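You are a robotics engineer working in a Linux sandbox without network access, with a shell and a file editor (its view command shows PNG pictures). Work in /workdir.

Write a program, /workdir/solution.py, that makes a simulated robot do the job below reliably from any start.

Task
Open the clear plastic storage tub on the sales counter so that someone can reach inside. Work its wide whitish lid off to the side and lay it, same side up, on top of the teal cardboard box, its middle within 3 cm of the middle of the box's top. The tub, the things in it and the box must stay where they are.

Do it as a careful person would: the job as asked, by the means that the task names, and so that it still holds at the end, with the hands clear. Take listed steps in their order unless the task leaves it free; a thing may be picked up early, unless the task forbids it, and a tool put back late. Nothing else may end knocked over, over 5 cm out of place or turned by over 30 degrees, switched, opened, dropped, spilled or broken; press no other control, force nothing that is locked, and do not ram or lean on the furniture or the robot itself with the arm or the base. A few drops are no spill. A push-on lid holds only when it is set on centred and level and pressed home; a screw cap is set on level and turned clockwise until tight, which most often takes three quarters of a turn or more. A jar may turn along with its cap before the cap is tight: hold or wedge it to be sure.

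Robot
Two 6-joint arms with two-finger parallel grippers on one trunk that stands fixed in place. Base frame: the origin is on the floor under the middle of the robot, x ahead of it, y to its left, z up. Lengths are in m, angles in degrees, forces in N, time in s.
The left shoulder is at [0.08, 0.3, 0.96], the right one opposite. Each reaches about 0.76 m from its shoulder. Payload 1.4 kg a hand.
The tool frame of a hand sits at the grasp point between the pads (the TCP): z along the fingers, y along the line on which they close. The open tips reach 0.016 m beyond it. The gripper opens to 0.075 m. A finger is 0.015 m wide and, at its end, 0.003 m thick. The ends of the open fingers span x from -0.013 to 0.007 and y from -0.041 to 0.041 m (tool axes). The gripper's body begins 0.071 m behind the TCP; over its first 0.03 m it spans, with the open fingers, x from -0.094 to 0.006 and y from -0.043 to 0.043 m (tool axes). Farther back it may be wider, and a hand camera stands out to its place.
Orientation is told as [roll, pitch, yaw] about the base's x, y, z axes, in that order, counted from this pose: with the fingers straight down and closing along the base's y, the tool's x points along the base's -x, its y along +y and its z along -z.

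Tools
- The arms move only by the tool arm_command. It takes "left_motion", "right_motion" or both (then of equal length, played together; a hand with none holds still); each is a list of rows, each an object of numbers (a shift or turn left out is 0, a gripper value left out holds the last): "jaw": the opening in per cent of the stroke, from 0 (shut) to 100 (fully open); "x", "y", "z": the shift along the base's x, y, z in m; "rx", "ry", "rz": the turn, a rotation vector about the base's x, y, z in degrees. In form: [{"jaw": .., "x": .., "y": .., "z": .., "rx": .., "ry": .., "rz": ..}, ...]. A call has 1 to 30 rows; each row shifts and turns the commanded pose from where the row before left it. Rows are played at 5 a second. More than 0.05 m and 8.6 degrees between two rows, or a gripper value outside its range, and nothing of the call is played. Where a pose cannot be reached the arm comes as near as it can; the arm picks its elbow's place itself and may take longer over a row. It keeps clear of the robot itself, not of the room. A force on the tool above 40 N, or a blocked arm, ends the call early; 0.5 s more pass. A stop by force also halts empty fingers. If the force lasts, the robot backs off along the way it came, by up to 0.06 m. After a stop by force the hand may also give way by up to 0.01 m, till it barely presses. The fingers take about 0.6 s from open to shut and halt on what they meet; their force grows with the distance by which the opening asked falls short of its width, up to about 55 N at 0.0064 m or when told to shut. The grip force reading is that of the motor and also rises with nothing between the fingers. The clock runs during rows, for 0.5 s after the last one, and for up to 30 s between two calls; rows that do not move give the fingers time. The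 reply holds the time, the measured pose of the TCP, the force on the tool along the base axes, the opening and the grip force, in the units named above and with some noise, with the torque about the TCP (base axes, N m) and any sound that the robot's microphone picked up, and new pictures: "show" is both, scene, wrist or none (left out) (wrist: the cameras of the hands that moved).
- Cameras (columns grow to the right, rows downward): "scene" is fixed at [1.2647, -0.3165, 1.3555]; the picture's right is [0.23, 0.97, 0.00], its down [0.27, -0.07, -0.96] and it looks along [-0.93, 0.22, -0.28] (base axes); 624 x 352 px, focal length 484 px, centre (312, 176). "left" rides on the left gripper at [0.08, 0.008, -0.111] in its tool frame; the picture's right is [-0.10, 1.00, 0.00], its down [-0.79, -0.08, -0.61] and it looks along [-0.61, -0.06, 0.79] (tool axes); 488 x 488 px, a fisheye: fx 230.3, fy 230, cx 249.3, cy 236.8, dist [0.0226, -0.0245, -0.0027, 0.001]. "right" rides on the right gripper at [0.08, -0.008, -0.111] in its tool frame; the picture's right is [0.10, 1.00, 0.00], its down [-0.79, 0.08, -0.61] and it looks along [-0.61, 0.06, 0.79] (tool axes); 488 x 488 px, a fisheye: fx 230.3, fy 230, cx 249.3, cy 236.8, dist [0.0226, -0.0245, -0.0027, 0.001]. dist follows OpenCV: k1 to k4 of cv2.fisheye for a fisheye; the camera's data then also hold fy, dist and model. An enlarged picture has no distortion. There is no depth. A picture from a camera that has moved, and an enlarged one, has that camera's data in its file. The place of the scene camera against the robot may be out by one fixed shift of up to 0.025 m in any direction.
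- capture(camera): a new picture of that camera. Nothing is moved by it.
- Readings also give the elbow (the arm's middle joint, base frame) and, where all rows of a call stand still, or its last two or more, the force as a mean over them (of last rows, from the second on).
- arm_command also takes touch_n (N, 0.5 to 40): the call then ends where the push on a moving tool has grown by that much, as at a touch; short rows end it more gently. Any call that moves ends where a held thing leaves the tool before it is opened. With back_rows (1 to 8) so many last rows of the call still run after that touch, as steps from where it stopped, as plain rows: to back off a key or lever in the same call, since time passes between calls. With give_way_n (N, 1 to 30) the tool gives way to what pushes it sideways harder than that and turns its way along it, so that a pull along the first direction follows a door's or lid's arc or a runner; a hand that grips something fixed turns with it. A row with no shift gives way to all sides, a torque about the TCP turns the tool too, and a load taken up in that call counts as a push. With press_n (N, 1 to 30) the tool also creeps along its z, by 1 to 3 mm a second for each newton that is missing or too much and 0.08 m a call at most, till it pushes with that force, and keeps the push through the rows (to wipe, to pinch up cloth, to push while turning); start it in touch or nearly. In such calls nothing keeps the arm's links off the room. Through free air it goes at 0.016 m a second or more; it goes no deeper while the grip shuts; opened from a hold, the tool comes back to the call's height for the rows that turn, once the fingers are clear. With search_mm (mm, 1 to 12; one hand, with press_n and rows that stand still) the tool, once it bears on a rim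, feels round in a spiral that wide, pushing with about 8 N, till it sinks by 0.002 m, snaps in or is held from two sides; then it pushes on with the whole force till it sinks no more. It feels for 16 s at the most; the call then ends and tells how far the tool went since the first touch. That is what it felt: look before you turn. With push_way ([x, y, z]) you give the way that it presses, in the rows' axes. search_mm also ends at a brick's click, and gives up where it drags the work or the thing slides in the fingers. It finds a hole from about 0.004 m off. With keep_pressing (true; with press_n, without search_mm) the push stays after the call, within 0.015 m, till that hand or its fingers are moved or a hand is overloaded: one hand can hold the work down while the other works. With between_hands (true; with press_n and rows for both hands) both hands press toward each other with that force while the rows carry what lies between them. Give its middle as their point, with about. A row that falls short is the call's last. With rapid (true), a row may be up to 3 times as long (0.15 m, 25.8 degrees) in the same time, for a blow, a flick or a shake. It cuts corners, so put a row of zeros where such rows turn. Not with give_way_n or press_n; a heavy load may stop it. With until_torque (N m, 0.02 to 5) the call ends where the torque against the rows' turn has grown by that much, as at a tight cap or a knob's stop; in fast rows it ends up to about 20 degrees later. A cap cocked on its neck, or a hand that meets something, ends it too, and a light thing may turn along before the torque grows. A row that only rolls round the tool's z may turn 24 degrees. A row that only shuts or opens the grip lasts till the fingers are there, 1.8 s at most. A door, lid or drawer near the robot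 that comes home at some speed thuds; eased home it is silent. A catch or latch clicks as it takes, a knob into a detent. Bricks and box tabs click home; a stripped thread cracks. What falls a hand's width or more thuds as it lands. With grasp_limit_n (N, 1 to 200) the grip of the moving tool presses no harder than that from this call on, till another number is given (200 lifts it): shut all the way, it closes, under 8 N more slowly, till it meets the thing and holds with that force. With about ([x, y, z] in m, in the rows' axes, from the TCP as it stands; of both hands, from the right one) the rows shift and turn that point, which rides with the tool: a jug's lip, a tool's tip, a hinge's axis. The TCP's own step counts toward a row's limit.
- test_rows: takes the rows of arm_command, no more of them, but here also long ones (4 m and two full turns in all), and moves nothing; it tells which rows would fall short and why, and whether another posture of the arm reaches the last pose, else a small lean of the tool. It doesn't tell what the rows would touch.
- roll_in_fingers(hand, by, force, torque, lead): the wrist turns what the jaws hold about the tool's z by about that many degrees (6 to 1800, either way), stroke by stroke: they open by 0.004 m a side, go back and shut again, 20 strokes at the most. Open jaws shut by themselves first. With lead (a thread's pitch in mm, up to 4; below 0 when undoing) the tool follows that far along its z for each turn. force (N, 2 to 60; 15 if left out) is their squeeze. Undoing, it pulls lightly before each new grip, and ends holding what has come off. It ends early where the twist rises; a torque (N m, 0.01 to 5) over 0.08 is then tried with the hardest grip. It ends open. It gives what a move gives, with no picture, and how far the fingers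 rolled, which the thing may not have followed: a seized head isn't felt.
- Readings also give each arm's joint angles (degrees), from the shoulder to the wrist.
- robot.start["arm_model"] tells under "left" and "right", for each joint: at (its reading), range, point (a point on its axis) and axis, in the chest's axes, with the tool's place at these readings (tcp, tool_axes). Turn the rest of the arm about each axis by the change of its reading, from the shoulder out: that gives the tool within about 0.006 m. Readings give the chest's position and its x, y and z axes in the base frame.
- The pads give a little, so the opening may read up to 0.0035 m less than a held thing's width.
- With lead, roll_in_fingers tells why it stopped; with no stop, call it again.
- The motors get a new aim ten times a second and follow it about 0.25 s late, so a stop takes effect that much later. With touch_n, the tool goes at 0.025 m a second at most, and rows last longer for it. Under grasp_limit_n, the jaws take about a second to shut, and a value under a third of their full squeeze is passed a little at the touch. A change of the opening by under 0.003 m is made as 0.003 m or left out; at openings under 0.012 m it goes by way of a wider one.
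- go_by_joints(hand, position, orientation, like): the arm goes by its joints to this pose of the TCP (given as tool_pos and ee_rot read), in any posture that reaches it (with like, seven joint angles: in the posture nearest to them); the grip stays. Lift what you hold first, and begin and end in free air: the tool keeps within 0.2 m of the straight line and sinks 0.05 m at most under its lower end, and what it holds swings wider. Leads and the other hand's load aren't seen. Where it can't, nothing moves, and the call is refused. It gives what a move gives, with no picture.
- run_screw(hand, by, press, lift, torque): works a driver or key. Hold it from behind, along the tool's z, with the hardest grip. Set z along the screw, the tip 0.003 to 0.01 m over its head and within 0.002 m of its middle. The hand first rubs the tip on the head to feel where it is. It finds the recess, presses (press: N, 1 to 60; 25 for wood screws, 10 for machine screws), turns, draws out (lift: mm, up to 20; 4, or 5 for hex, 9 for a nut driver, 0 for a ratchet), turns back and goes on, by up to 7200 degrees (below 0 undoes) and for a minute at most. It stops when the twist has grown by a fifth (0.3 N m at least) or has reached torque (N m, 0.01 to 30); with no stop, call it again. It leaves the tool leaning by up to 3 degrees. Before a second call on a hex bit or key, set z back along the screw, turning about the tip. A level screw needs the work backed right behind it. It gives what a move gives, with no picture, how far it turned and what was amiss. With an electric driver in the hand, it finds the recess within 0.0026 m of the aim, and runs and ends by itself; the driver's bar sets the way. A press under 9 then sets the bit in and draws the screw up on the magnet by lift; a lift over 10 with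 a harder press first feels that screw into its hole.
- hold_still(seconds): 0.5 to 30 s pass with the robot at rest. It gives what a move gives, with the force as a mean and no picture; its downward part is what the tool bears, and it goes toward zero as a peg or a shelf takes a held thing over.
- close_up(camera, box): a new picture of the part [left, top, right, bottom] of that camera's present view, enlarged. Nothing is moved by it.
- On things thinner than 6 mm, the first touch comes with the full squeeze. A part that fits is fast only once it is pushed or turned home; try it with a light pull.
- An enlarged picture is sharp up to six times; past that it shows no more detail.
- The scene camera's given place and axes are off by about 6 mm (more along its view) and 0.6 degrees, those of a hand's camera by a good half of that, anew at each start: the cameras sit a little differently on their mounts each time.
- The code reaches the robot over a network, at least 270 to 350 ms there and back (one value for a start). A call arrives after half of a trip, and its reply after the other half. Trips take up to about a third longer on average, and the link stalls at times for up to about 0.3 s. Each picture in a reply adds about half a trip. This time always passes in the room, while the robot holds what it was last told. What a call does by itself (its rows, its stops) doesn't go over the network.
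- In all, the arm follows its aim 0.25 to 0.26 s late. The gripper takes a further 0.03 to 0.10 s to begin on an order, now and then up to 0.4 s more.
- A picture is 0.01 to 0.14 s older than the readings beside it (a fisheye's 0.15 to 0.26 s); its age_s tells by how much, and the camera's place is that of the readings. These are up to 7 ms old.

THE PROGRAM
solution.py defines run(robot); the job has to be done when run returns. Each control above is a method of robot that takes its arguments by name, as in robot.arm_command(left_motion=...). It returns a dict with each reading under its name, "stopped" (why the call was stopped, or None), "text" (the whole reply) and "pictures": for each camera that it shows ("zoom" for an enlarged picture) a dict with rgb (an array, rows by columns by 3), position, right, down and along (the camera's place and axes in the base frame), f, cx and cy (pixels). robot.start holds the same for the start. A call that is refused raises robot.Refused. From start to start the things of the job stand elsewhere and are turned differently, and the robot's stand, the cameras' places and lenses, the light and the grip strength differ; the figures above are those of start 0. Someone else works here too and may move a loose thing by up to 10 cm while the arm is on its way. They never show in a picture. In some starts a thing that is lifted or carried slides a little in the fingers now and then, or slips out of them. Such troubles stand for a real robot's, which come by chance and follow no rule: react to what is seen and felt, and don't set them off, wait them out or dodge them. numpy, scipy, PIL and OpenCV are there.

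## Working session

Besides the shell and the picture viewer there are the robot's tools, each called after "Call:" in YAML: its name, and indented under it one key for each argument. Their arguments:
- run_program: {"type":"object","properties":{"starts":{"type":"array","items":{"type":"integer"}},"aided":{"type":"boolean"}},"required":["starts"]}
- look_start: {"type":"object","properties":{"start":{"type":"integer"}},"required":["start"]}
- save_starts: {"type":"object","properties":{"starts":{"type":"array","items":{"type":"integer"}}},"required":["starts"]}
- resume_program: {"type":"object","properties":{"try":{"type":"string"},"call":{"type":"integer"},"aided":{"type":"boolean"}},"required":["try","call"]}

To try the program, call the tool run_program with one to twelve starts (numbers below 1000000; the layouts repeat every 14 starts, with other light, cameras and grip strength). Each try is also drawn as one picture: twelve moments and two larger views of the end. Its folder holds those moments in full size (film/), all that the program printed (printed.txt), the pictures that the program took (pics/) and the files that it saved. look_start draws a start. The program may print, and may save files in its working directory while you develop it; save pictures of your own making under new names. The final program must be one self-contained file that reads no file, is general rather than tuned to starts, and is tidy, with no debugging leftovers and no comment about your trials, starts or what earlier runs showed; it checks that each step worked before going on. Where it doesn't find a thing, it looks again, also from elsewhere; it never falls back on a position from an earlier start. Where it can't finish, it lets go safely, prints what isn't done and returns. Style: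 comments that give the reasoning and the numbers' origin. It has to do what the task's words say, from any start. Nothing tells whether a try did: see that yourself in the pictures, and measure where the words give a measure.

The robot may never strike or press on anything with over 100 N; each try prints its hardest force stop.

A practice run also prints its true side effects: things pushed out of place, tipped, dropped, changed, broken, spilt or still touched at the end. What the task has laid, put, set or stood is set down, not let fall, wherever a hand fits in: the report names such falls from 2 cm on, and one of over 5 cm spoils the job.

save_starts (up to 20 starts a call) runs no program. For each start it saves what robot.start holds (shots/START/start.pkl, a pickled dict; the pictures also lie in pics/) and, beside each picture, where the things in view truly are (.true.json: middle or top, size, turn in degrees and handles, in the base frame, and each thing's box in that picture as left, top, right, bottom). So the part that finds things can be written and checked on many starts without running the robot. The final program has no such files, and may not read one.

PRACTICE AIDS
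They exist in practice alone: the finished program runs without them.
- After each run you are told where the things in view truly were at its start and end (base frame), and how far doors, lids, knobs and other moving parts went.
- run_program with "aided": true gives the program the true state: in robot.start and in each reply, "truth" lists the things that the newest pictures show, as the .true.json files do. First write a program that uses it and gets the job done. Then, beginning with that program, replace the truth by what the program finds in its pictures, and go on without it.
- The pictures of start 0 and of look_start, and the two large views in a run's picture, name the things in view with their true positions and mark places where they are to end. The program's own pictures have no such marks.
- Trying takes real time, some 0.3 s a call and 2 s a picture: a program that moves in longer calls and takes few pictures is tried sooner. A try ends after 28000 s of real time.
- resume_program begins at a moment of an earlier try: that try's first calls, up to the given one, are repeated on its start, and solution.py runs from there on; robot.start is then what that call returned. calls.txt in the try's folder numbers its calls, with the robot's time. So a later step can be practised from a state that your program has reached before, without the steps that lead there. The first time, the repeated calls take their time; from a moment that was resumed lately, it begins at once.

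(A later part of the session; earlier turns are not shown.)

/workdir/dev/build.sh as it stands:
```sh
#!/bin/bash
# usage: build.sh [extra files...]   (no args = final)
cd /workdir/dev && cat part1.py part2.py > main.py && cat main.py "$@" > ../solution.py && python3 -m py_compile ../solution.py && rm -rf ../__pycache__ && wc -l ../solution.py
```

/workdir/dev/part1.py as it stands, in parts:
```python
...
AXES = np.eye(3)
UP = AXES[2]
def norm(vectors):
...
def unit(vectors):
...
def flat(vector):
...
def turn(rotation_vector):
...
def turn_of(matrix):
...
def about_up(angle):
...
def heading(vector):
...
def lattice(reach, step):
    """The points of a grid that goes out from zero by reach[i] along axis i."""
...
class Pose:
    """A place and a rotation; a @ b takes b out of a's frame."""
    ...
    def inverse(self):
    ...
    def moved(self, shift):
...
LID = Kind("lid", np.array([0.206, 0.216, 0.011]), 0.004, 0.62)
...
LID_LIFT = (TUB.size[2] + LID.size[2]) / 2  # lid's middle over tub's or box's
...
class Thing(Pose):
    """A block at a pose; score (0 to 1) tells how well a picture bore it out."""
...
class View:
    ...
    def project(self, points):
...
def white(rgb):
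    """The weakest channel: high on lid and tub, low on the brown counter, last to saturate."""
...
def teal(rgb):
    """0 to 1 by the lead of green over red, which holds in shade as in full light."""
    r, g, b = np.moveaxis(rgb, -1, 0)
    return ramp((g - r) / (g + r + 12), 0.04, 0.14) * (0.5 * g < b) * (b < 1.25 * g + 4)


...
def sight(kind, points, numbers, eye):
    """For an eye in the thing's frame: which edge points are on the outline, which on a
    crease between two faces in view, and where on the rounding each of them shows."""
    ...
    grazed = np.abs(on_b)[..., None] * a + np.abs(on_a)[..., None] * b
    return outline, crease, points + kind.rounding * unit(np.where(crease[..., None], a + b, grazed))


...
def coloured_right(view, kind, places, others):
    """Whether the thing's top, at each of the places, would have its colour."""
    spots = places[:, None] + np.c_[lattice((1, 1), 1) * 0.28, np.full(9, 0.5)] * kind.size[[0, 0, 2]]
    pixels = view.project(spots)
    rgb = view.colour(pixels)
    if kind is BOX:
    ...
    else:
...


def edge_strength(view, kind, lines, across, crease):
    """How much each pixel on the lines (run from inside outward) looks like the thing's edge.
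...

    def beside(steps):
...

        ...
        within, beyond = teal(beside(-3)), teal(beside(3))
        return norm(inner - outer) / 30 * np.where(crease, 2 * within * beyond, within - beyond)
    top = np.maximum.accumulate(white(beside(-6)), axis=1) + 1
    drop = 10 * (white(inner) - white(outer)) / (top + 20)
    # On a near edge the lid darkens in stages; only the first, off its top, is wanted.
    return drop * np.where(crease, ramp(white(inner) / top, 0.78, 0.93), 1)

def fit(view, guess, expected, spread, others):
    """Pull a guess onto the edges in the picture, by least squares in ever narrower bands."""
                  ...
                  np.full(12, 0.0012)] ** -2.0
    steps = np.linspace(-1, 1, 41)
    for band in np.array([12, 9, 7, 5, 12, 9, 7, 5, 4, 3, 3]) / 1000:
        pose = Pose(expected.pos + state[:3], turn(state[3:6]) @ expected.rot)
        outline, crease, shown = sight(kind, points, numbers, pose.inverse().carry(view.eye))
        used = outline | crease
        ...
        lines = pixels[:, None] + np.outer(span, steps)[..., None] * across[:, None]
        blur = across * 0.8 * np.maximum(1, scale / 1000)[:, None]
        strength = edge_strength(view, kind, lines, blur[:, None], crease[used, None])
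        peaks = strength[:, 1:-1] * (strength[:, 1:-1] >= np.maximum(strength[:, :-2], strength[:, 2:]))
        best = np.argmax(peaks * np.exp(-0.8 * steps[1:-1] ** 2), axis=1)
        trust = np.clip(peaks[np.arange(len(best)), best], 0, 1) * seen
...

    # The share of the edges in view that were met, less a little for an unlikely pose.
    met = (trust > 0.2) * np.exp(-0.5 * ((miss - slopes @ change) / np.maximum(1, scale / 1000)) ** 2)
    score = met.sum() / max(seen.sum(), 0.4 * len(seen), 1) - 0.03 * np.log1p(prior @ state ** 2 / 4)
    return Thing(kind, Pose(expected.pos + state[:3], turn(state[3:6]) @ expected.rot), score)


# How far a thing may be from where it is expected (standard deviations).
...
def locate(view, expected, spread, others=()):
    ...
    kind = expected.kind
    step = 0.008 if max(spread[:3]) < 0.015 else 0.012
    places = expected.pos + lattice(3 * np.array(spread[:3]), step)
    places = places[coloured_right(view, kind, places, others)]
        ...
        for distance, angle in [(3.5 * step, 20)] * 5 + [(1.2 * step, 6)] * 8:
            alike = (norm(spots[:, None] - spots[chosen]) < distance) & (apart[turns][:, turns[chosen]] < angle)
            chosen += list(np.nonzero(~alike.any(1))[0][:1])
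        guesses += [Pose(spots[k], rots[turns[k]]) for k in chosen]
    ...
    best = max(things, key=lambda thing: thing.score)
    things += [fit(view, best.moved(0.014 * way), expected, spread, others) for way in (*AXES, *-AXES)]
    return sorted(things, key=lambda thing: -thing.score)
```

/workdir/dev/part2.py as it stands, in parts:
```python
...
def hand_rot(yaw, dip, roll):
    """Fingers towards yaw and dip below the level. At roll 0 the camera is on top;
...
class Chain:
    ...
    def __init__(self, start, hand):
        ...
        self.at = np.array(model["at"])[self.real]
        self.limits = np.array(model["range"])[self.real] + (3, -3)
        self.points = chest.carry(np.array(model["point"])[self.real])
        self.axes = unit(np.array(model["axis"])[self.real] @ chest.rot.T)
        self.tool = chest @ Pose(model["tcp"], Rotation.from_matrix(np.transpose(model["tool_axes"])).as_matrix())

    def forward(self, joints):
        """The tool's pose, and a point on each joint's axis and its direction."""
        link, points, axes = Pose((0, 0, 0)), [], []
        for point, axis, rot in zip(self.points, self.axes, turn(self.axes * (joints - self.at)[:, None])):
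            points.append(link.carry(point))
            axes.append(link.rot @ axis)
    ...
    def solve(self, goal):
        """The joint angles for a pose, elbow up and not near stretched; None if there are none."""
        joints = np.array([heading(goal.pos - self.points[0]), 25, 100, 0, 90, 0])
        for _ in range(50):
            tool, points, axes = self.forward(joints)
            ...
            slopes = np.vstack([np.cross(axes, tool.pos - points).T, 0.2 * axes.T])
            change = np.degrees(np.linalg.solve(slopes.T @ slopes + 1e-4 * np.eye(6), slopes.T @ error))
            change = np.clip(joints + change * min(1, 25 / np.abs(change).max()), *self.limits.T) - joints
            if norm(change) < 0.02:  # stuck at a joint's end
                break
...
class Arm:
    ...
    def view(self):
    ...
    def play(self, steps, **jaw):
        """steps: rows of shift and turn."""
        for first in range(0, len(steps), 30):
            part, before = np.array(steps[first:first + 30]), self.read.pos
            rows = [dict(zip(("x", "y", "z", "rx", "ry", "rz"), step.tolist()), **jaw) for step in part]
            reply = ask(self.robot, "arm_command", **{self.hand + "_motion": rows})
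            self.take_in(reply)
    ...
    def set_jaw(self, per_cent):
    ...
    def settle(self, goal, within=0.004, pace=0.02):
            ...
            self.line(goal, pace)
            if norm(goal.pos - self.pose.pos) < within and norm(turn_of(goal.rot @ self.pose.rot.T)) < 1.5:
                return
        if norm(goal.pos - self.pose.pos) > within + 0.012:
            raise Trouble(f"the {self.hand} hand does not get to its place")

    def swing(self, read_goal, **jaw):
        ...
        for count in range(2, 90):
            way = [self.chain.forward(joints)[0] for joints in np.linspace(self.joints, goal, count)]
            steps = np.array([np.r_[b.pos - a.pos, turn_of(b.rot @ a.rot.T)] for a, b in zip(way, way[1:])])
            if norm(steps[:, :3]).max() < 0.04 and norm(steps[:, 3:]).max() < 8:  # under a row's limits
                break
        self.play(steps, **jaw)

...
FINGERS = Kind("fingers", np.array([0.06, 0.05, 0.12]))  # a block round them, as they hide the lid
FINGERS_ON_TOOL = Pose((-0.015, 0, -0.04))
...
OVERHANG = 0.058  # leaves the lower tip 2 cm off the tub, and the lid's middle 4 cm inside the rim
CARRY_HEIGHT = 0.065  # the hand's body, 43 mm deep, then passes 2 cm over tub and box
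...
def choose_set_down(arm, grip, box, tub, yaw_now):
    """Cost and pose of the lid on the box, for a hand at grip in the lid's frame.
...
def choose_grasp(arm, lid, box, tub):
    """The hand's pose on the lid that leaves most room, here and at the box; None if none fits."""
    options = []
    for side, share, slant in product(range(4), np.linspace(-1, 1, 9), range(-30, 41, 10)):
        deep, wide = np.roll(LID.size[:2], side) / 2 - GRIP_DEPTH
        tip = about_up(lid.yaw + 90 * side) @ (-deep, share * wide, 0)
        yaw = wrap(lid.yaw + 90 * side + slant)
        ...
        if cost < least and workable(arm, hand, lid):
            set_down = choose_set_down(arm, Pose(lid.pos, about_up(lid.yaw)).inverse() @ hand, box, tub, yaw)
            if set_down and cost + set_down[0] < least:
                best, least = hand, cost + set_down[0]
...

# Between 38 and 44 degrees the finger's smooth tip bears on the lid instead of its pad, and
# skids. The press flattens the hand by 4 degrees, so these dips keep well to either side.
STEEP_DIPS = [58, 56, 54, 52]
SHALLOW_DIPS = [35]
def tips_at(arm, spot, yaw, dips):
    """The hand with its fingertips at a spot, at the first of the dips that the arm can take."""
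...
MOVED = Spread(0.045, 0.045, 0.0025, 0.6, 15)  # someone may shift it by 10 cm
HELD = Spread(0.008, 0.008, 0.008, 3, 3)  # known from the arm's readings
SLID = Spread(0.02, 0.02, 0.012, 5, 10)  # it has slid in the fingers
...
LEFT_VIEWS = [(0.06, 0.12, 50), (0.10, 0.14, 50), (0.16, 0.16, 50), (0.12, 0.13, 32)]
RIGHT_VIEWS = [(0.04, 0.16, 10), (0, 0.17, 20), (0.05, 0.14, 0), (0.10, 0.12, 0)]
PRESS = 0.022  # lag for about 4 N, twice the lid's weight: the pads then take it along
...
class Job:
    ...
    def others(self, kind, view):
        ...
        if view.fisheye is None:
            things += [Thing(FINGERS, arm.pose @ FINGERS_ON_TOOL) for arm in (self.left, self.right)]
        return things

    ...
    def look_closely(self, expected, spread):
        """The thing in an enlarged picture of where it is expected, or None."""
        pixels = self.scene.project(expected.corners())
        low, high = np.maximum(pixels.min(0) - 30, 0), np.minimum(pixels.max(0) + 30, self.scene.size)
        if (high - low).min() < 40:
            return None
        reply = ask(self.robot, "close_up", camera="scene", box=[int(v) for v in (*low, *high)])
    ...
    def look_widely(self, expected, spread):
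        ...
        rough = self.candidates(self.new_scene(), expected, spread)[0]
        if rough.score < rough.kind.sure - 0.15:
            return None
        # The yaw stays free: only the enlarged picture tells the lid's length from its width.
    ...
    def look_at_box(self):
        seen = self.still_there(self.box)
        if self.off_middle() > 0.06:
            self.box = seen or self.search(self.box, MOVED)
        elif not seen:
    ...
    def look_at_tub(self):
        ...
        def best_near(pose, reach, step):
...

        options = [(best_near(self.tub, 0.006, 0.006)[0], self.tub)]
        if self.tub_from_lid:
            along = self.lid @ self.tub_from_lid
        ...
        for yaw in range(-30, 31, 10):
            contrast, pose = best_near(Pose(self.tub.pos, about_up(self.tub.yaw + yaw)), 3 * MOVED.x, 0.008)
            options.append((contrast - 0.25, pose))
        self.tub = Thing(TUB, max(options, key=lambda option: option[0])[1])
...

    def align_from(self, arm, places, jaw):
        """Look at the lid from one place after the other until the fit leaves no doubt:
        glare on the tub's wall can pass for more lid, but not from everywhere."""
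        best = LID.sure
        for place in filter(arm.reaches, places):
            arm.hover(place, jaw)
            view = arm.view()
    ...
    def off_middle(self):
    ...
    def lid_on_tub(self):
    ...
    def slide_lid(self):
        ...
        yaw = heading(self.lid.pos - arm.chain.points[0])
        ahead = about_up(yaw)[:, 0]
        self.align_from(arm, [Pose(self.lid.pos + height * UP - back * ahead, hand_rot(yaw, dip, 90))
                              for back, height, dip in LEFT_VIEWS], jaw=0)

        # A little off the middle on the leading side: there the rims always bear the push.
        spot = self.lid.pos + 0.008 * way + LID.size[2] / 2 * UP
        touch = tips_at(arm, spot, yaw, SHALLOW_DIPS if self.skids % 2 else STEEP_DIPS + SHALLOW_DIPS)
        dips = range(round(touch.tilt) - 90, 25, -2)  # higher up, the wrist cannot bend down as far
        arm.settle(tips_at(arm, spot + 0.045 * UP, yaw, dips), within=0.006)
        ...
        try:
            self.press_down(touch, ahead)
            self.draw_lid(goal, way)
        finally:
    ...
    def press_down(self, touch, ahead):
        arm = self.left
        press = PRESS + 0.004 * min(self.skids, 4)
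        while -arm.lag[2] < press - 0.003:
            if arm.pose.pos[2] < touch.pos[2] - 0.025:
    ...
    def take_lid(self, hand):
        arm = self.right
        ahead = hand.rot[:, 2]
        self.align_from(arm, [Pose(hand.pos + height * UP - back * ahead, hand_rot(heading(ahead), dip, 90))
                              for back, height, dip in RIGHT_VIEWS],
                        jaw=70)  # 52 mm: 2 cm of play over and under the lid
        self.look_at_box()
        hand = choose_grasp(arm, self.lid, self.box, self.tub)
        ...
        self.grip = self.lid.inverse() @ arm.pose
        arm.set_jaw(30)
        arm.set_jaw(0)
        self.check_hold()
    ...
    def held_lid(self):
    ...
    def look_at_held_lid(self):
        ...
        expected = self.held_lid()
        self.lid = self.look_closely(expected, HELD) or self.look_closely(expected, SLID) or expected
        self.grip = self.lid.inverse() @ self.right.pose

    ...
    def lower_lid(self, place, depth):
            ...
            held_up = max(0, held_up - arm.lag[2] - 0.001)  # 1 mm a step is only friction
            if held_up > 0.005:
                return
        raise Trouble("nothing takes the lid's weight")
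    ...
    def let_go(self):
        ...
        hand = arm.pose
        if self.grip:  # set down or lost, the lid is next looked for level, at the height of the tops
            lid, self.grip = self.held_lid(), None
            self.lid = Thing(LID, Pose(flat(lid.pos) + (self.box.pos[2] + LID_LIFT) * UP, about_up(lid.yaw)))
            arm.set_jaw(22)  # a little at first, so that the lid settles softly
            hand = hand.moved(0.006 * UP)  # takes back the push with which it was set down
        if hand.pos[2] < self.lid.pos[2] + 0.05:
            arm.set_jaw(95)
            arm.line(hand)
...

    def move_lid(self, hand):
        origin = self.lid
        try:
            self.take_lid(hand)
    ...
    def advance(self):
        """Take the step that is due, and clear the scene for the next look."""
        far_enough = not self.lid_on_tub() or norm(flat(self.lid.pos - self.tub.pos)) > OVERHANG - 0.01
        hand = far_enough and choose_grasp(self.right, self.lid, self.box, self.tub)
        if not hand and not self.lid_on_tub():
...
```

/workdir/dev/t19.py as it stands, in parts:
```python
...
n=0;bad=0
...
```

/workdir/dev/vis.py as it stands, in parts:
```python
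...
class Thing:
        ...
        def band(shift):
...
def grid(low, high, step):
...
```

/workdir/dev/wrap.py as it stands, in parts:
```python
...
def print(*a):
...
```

```bash
cd /workdir/dev; python3 - <<'E'
def edit(fn, pairs):
    s=open(fn).read()
    for a,b in pairs:
        assert s.count(a)==1,(fn,a,s.count(a))
        s=s.replace(a,b)
    open(fn,'w').write(s)
edit('part1.py',[
('''    return outline, crease, points + kind.rounding * unit(np.where(crease[..., None], a + b, grazed))
''','''    normals = unit(np.where(crease[..., None], a + b, grazed))
    return outline, crease, points + kind.rounding * normals
'''),
('''    spots = places[:, None] + np.c_[lattice((1, 1), 1) * 0.28, np.full(9, 0.5)] * kind.size[[0, 0, 2]]
    pixels = view.project(spots)
''','''    # Nine spots near enough to the middle to lie on the top however the thing is turned.
    top = np.c_[0.28 * kind.size[0] * lattice((1, 1), 1), np.full(9, kind.size[2] / 2)]
    spots = places[:, None] + top
    pixels = view.project(spots)
'''),
('''    """0 to 1 by the lead of green over red, which holds in shade as in full light."""
''','''    """0 to 1 by the lead of green over red, which holds in shade as in full light and is
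    below 0 on wood and in warm light. The bounds on blue keep out pure greens and blues."""
'''),
('''        return norm(inner - outer) / 30 * np.where(crease, 2 * within * beyond, within - beyond)
    top = np.maximum.accumulate(white(beside(-6)), axis=1) + 1
    drop = 10 * (white(inner) - white(outer)) / (top + 20)
''','''        step = norm(inner - outer) / 30  # 30 levels of 255 are well over the cameras' grain
        return step * np.where(crease, 2 * within * beyond, within - beyond)
    top = np.maximum.accumulate(white(beside(-6)), axis=1) + 1
    drop = 10 * (white(inner) - white(outer)) / (top + 20)  # a tenth darker is a clear edge
'''),
('''    steps = np.linspace(-1, 1, 41)
    for band in''','''    steps = np.linspace(-1, 1, 41)
    # The widest band is a step of the search grid. It opens twice, since sides that were
    # out of its reach at first come within it once the others have been met.
    for band in'''),
('''        blur = across * 0.8 * np.maximum(1, scale / 1000)[:, None]
        strength = edge_strength(view, kind, lines, blur[:, None], crease[used, None])
        peaks = strength[:, 1:-1] * (strength[:, 1:-1] >= np.maximum(strength[:, :-2], strength[:, 2:]))
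''','''        grain = np.maximum(1, scale / 1000)  # an edge is as sharp as a pixel or a millimetre
        blur = 0.8 * grain[:, None] * across
        strength = edge_strength(view, kind, lines, blur[:, None], crease[used, None])
        peaks = strength[:, 1:-1]
        peaks = peaks * (peaks >= np.maximum(strength[:, :-2], strength[:, 2:]))
'''),
('''    # The share of the edges in view that were met, less a little for an unlikely pose.
    met = (trust > 0.2) * np.exp(-0.5 * ((miss - slopes @ change) / np.maximum(1, scale / 1000)) ** 2)
    score = met.sum() / max(seen.sum(), 0.4 * len(seen), 1) - 0.03 * np.log1p(prior @ state ** 2 / 4)
''','''    # The share of the edges in view that were met, less a little for an unlikely pose.
    # With under 40 % of them in view it is marked down: one corner proves nothing.
    met = (trust > 0.2) * np.exp(-0.5 * ((miss - slopes @ change) / grain) ** 2)
    score = met.sum() / max(seen.sum(), 0.4 * len(seen), 1)
    score -= 0.03 * np.log1p(prior @ state ** 2 / 4)
'''),
('''    step = 0.008 if max(spread[:3]) < 0.015 else 0.012
''','''    # A grid of 12 mm and 7 degrees at most brings every edge within the fit's widest band.
    step = 0.008 if max(spread[:3]) < 0.015 else 0.012
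'''),
('''            alike = (norm(spots[:, None] - spots[chosen]) < distance) & (apart[turns][:, turns[chosen]] < angle)
''','''            alike = norm(spots[:, None] - spots[chosen]) < distance
            alike &= apart[turns][:, turns[chosen]] < angle
'''),
('''    things += [fit(view, best.moved(0.014 * way), expected, spread, others) for way in (*AXES, *-AXES)]
''','''    things += [fit(view, best.moved(0.014 * way), expected, spread, others)
               for way in (*AXES, *-AXES)]
'''),
])
edit('part2.py',[
('''        self.limits = np.array(model["range"])[self.real] + (3, -3)
''','''        self.limits = np.array(model["range"])[self.real] + (3, -3)  # the soft joints overshoot
'''),
('''        self.tool = chest @ Pose(model["tcp"], Rotation.from_matrix(np.transpose(model["tool_axes"])).as_matrix())
''','''        tool_rot = Rotation.from_matrix(np.transpose(model["tool_axes"])).as_matrix()
        self.tool = chest @ Pose(model["tcp"], tool_rot)
'''),
('''        for point, axis, rot in zip(self.points, self.axes, turn(self.axes * (joints - self.at)[:, None])):
''','''        turns = turn(self.axes * (joints - self.at)[:, None])
        for point, axis, rot in zip(self.points, self.axes, turns):
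'''),
('''        """The joint angles for a pose, elbow up and not near stretched; None if there are none."""
''','''        """The joint angles for a pose, elbow up and not near stretched; None if there are none.
        Damped least squares, in which a turn counts as its arc at a hand's length of 0.2 m."""
'''),
('''            change = np.degrees(np.linalg.solve(slopes.T @ slopes + 1e-4 * np.eye(6), slopes.T @ error))
            change = np.clip(joints + change * min(1, 25 / np.abs(change).max()), *self.limits.T) - joints
''','''            change = np.linalg.solve(slopes.T @ slopes + 1e-4 * np.eye(6), slopes.T @ error)
            change = np.degrees(change)
            change *= min(1, 25 / np.abs(change).max())
            change = np.clip(joints + change, *self.limits.T) - joints
'''),
('''        """steps: rows of shift and turn."""
''','''        """Play rows of shift and turn, of which a call takes 30."""
'''),
('''            rows = [dict(zip(("x", "y", "z", "rx", "ry", "rz"), step.tolist()), **jaw) for step in part]
''','''            rows = [dict(zip(("x", "y", "z", "rx", "ry", "rz"), step), **jaw)
                    for step in part.tolist()]
'''),
('''            if norm(goal.pos - self.pose.pos) < within and norm(turn_of(goal.rot @ self.pose.rot.T)) < 1.5:
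                return
        if norm(goal.pos - self.pose.pos) > within + 0.012:
''','''            miss = norm(goal.pos - self.pose.pos)
            if miss < within and norm(turn_of(goal.rot @ self.pose.rot.T)) < 1.5:
                return
        if miss > within + 0.012:  # more than the joints' own slack: something is in the way
'''),
('''            way = [self.chain.forward(joints)[0] for joints in np.linspace(self.joints, goal, count)]
            steps = np.array([np.r_[b.pos - a.pos, turn_of(b.rot @ a.rot.T)] for a, b in zip(way, way[1:])])
            if norm(steps[:, :3]).max() < 0.04 and norm(steps[:, 3:]).max() < 8:  # under a row's limits
                break
''','''            way = [self.chain.forward(q)[0] for q in np.linspace(self.joints, goal, count)]
            steps = np.array([np.r_[b.pos - a.pos, turn_of(b.rot @ a.rot.T)]
                              for a, b in zip(way, way[1:])])
            # A row may shift by 0.05 m and turn by 8.6 degrees.
            if norm(steps[:, :3]).max() < 0.04 and norm(steps[:, 3:]).max() < 8:
                break
'''),
('''    """The hand's pose on the lid that leaves most room, here and at the box; None if none fits."""
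    options = []
''','''    """The hand's pose on the lid that leaves most room, here and at the box; None if none fits.
    It may take any side, anywhere along it, at a slant, within the right wrist's range."""
    level = Pose(lid.pos, about_up(lid.yaw))
    options = []
'''),
('''            set_down = choose_set_down(arm, Pose(lid.pos, about_up(lid.yaw)).inverse() @ hand, box, tub, yaw)
''','''            set_down = choose_set_down(arm, level.inverse() @ hand, box, tub, yaw)
'''),
('''# Between 38 and 44 degrees the finger's smooth tip bears on the lid instead of its pad, and
# skids. The press flattens the hand by 4 degrees, so these dips keep well to either side.
''','''# At dips of 38 to 44 degrees the fingertips have little hold on a flat top, however hard they
# press. The press flattens the hand by 4 degrees, so these dips keep well to either side.
'''),
('''            things += [Thing(FINGERS, arm.pose @ FINGERS_ON_TOOL) for arm in (self.left, self.right)]
''','''            for arm in (self.left, self.right):
                things.append(Thing(FINGERS, arm.pose @ FINGERS_ON_TOOL))
'''),
('''        low, high = np.maximum(pixels.min(0) - 30, 0), np.minimum(pixels.max(0) + 30, self.scene.size)
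        if (high - low).min() < 40:
''','''        low = np.maximum(pixels.min(0) - 30, 0)  # 30 pixels are about 5 cm
        high = np.minimum(pixels.max(0) + 30, self.scene.size)
        if (high - low).min() < 40:  # it is out of the picture
'''),
('''        if rough.score < rough.kind.sure - 0.15:
''','''        if rough.score < rough.kind.sure - 0.15:  # the coarse picture earns a lower score
'''),
('''        if self.off_middle() > 0.06:
''','''        if self.off_middle() > 0.06:  # the lid then leaves a side of it in plain view
'''),
('''        options = [(best_near(self.tub, 0.006, 0.006)[0], self.tub)]
''','''        # Each account of where it is must show better than the one before, of at most 1.
        options = [(best_near(self.tub, 0.006, 0.006)[0], self.tub)]
'''),
('''            contrast, pose = best_near(Pose(self.tub.pos, about_up(self.tub.yaw + yaw)), 3 * MOVED.x, 0.008)
''','''            turned = Pose(self.tub.pos, about_up(self.tub.yaw + yaw))
            contrast, pose = best_near(turned, 3 * MOVED.x, 0.008)
'''),
('''    def align_from(self, arm, places, jaw):
        """Look at the lid from one place after the other until the fit leaves no doubt:
        glare on the tub's wall can pass for more lid, but not from everywhere."""
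        best = LID.sure
        for place in filter(arm.reaches, places):
''','''    def align_near(self, arm, spot, yaw, views, jaw):
        """Look at the lid from one place after the other until the fit leaves no doubt:
        glare on the tub's wall can pass for more lid, but not from everywhere."""
        places = [Pose(spot + about_up(yaw) @ (-back, 0, height), hand_rot(yaw, dip, 90))
                  for back, height, dip in views]
        best = LID.sure
        for place in filter(arm.reaches, places):
'''),
('''        ahead = about_up(yaw)[:, 0]
        self.align_from(arm, [Pose(self.lid.pos + height * UP - back * ahead, hand_rot(yaw, dip, 90))
                              for back, height, dip in LEFT_VIEWS], jaw=0)
''','''        self.align_near(arm, self.lid.pos, yaw, LEFT_VIEWS, jaw=0)
'''),
('''        touch = tips_at(arm, spot, yaw, SHALLOW_DIPS if self.skids % 2 else STEEP_DIPS + SHALLOW_DIPS)
''','''        change_dip = self.skids % 2  # after a skid, the other part of the fingertips is tried
        touch = tips_at(arm, spot, yaw, SHALLOW_DIPS if change_dip else STEEP_DIPS + SHALLOW_DIPS)
'''),
('''            self.press_down(touch, ahead)
''','''            self.press_down(touch, ahead=about_up(yaw)[:, 0])
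'''),
('''        arm = self.left
        press = PRESS + 0.004 * min(self.skids, 4)
''','''        """Order the hand down until it lags by as much as makes the wanted push."""
        arm = self.left
        press = PRESS + 0.004 * min(self.skids, 4)  # 0.7 N more after each skid
'''),
('''        ahead = hand.rot[:, 2]
        self.align_from(arm, [Pose(hand.pos + height * UP - back * ahead, hand_rot(heading(ahead), dip, 90))
                              for back, height, dip in RIGHT_VIEWS],
                        jaw=70)  # 52 mm: 2 cm of play over and under the lid
''','''        # 70 % are 52 mm, which leaves 2 cm of play over and under the lid.
        self.align_near(arm, hand.pos, heading(hand.rot[:, 2]), RIGHT_VIEWS, jaw=70)
'''),
('''        arm.set_jaw(30)
''','''        arm.set_jaw(30)  # in two steps, so that the first finger to arrive does not flick the lid
'''),
('''        self.lid = self.look_closely(expected, HELD) or self.look_closely(expected, SLID) or expected
''','''        seen = self.look_closely(expected, HELD) or self.look_closely(expected, SLID)
        self.lid = seen or expected
'''),
('''            if held_up > 0.005:
''','''            if held_up > 0.005:  # about 1 N, half of the lid's weight
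'''),
('''        arm = self.right
        for height in (CARRY_HEIGHT, 0.035):
            choice = choose_set_down(arm, self.grip, self.box, self.tub, heading(arm.pose.rot[:, 2]))
''','''        """Come down in stages, each aimed anew from a look at lid and box."""
        arm = self.right
        for height in (CARRY_HEIGHT, 0.035):
            yaw = heading(arm.pose.rot[:, 2])
            choice = choose_set_down(arm, self.grip, self.box, self.tub, yaw)
'''),
('''        if self.grip:  # set down or lost, the lid is next looked for level, at the height of the tops
            lid, self.grip = self.held_lid(), None
            self.lid = Thing(LID, Pose(flat(lid.pos) + (self.box.pos[2] + LID_LIFT) * UP, about_up(lid.yaw)))
            arm.set_jaw(22)  # a little at first, so that the lid settles softly
''','''        if self.grip:
            # Set down or lost, the lid is next looked for level, at the height of the tops.
            lid, self.grip = self.held_lid(), None
            resting = flat(lid.pos) + (self.box.pos[2] + LID_LIFT) * UP
            self.lid = Thing(LID, Pose(resting, about_up(lid.yaw)))
            arm.set_jaw(22)  # only 5 mm over the lid's thickness at first, so it settles softly
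'''),
('''        if hand.pos[2] < self.lid.pos[2] + 0.05:
''','''        if hand.pos[2] < self.lid.pos[2] + 0.05:  # any higher, the hand is clear already
'''),
('''    def move_lid(self, hand):
''','''    def move_lid(self, hand):
        """Take the lid to the box; if it cannot be set down there, put it back."""
'''),
('''        far_enough = not self.lid_on_tub() or norm(flat(self.lid.pos - self.tub.pos)) > OVERHANG - 0.01
''','''        slid_by = norm(flat(self.lid.pos - self.tub.pos))
        far_enough = not self.lid_on_tub() or slid_by > OVERHANG - 0.01
'''),
])
E
./build.sh; awk 'length>100{print FNR": "$0}' part1.py part2.py
python3 - <<'E'
import ast,re,collections
src=open('/workdir/solution.py').read()
t=ast.parse(src)
names=[n.name for n in ast.walk(t) if isinstance(n,(ast.FunctionDef,ast.ClassDef))]+[x.id for n in t.body if isinstance(n,ast.Assign) for x in n.targets if isinstance(x,ast.Name)]
use=collections.Counter([n.id for n in ast.walk(t) if isinstance(n,ast.Name) and isinstance(n.ctx,ast.Load)]+[n.attr for n in ast.walk(t) if isinstance(n,ast.Attribute)])
print('unused',[n for n in names if not use[n] and not n.startswith('__')])
for f in ast.walk(t):
    if isinstance(f,ast.FunctionDef):
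        st={n.id for n in ast.walk(f) if isinstance(n,ast.Name) and isinstance(n.ctx,ast.Store)}|{a.arg for a in f.args.args}
        ld={n.id for n in ast.walk(f) if isinstance(n,ast.Name) and isinstance(n.ctx,ast.Load)}
        if st-ld-{'_'}: print(f.name,st-ld)
E
cat t19.py | head -50
```

```text
1069 ../solution.py
unused ['run']
from main import *
from ds import load
import time,sys
np.set_printoptions(precision=3,suppress=True,linewidth=200)
class R: pass
r=R(); r.start=load('/workdir/shots/0/start.pkl')
a=Arm(r,'right'); l=Arm(r,'left'); rng=np.random.default_rng(int(sys.argv[1])); wide=int(sys.argv[2])
TR=border(np.array([(1,1,0),(1,-1,0),(-1,-1,0),(-1,1,0)])*TUB.size/2)
n=0;bad=0
while n<int(sys.argv[3]):
    if wide: tp=[rng.uniform(0.47,0.68),rng.uniform(0.07,0.33),0.975]; ty=rng.uniform(-30,30)
    else: tp=[rng.choice([0.55,0.6]),rng.choice([0.15,0.2,0.25]),0.975]; ty=0
    tub=Thing(TUB,Pose(tp,about_up(ty)))
    box=Thing(BOX,Pose([rng.uniform(0.43-0.04*wide,0.64+0.05*wide),rng.uniform(-0.30-0.08*wide,0.03),0.975],about_up(rng.uniform(-90,90))))
    if box.gap(tub.carry(TR))<0.02 or tub.gap(box.pos)<0.105: continue
    n+=1; lid=Thing(LID,tub.moved(LID_LIFT*UP)); t0=time.time(); head=f'tub {tub.pos[:2]} {ty:.0f} box {box.pos[:2]} {box.yaw:.0f}'
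    try:
        g=choose_slide(a,lid,box,tub); sl=Thing(LID,Pose(g,lid.rot))
        hand=choose_grasp(a,sl,box,tub); grip=sl.inverse()@hand
        c,p=choose_set_down(a,grip,box,tub,heading(hand.rot[:,2])); H=p@grip
        yaw=heading(lid.pos-l.chain.points[0]); ahead=about_up(yaw)[:,0]
        t=tips_at(l,lid.pos+0.005*UP,yaw,STEEP_DIPS+SHALLOW_DIPS); tips_at(l,lid.pos+0.05*UP,yaw,range(round(t.tilt)-90,25,-2))
        ok=[l.reaches(Pose(lid.pos+h*UP-b*ahead,hand_rot(yaw,d,90))) for b,h,d in LEFT_VIEWS]
        ok2=[a.reaches(Pose(hand.pos+h*UP-b*hand.rot[:,2],hand_rot(heading(hand.rot[:,2]),d,90))) for b,h,d in ((0.04, 0.16, 10), (0, 0.17, 20), (0.05, 0.14, 0), (0.10, 0.12, 0))]
        gaps=np.array([tub.gap(hand.carry(HAND)),box.gap(hand.carry(HAND)),box.gap(H.carry(HAND)),tub.gap(H.carry(HAND)),tub.gap(p.carry(LID_RIM))])
        flag=gaps[:4].min()<0.012 or gaps[4]<0.003 or not any(ok) or not any(ok2) or abs(heading(lid.pos-g)-ty)>5
        if flag: print(head,'way',round(heading(g-lid.pos)),'yaw',round(heading(hand.rot[:,2])),round(heading(H.rot[:,2])),gaps,np.array(ok+ok2,int),round(t.tilt-90),f'{time.time()-t0:.1f}s')
    except Trouble as e: print(head,'FAIL',e,f'{time.time()-t0:.1f}s'); bad+=1
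print('bad',bad,'of',n)
```

```bash
cd /workdir/dev; OMP_NUM_THREADS=1 timeout 400 python3 t19.py 7 0 40 | tail -8; ./build.sh; md5sum ../solution.py
```

```text
bad 0 of 40
1069 ../solution.py
4ca49ada4773cceaf6cc4e20b42d0763  ../solution.py
```

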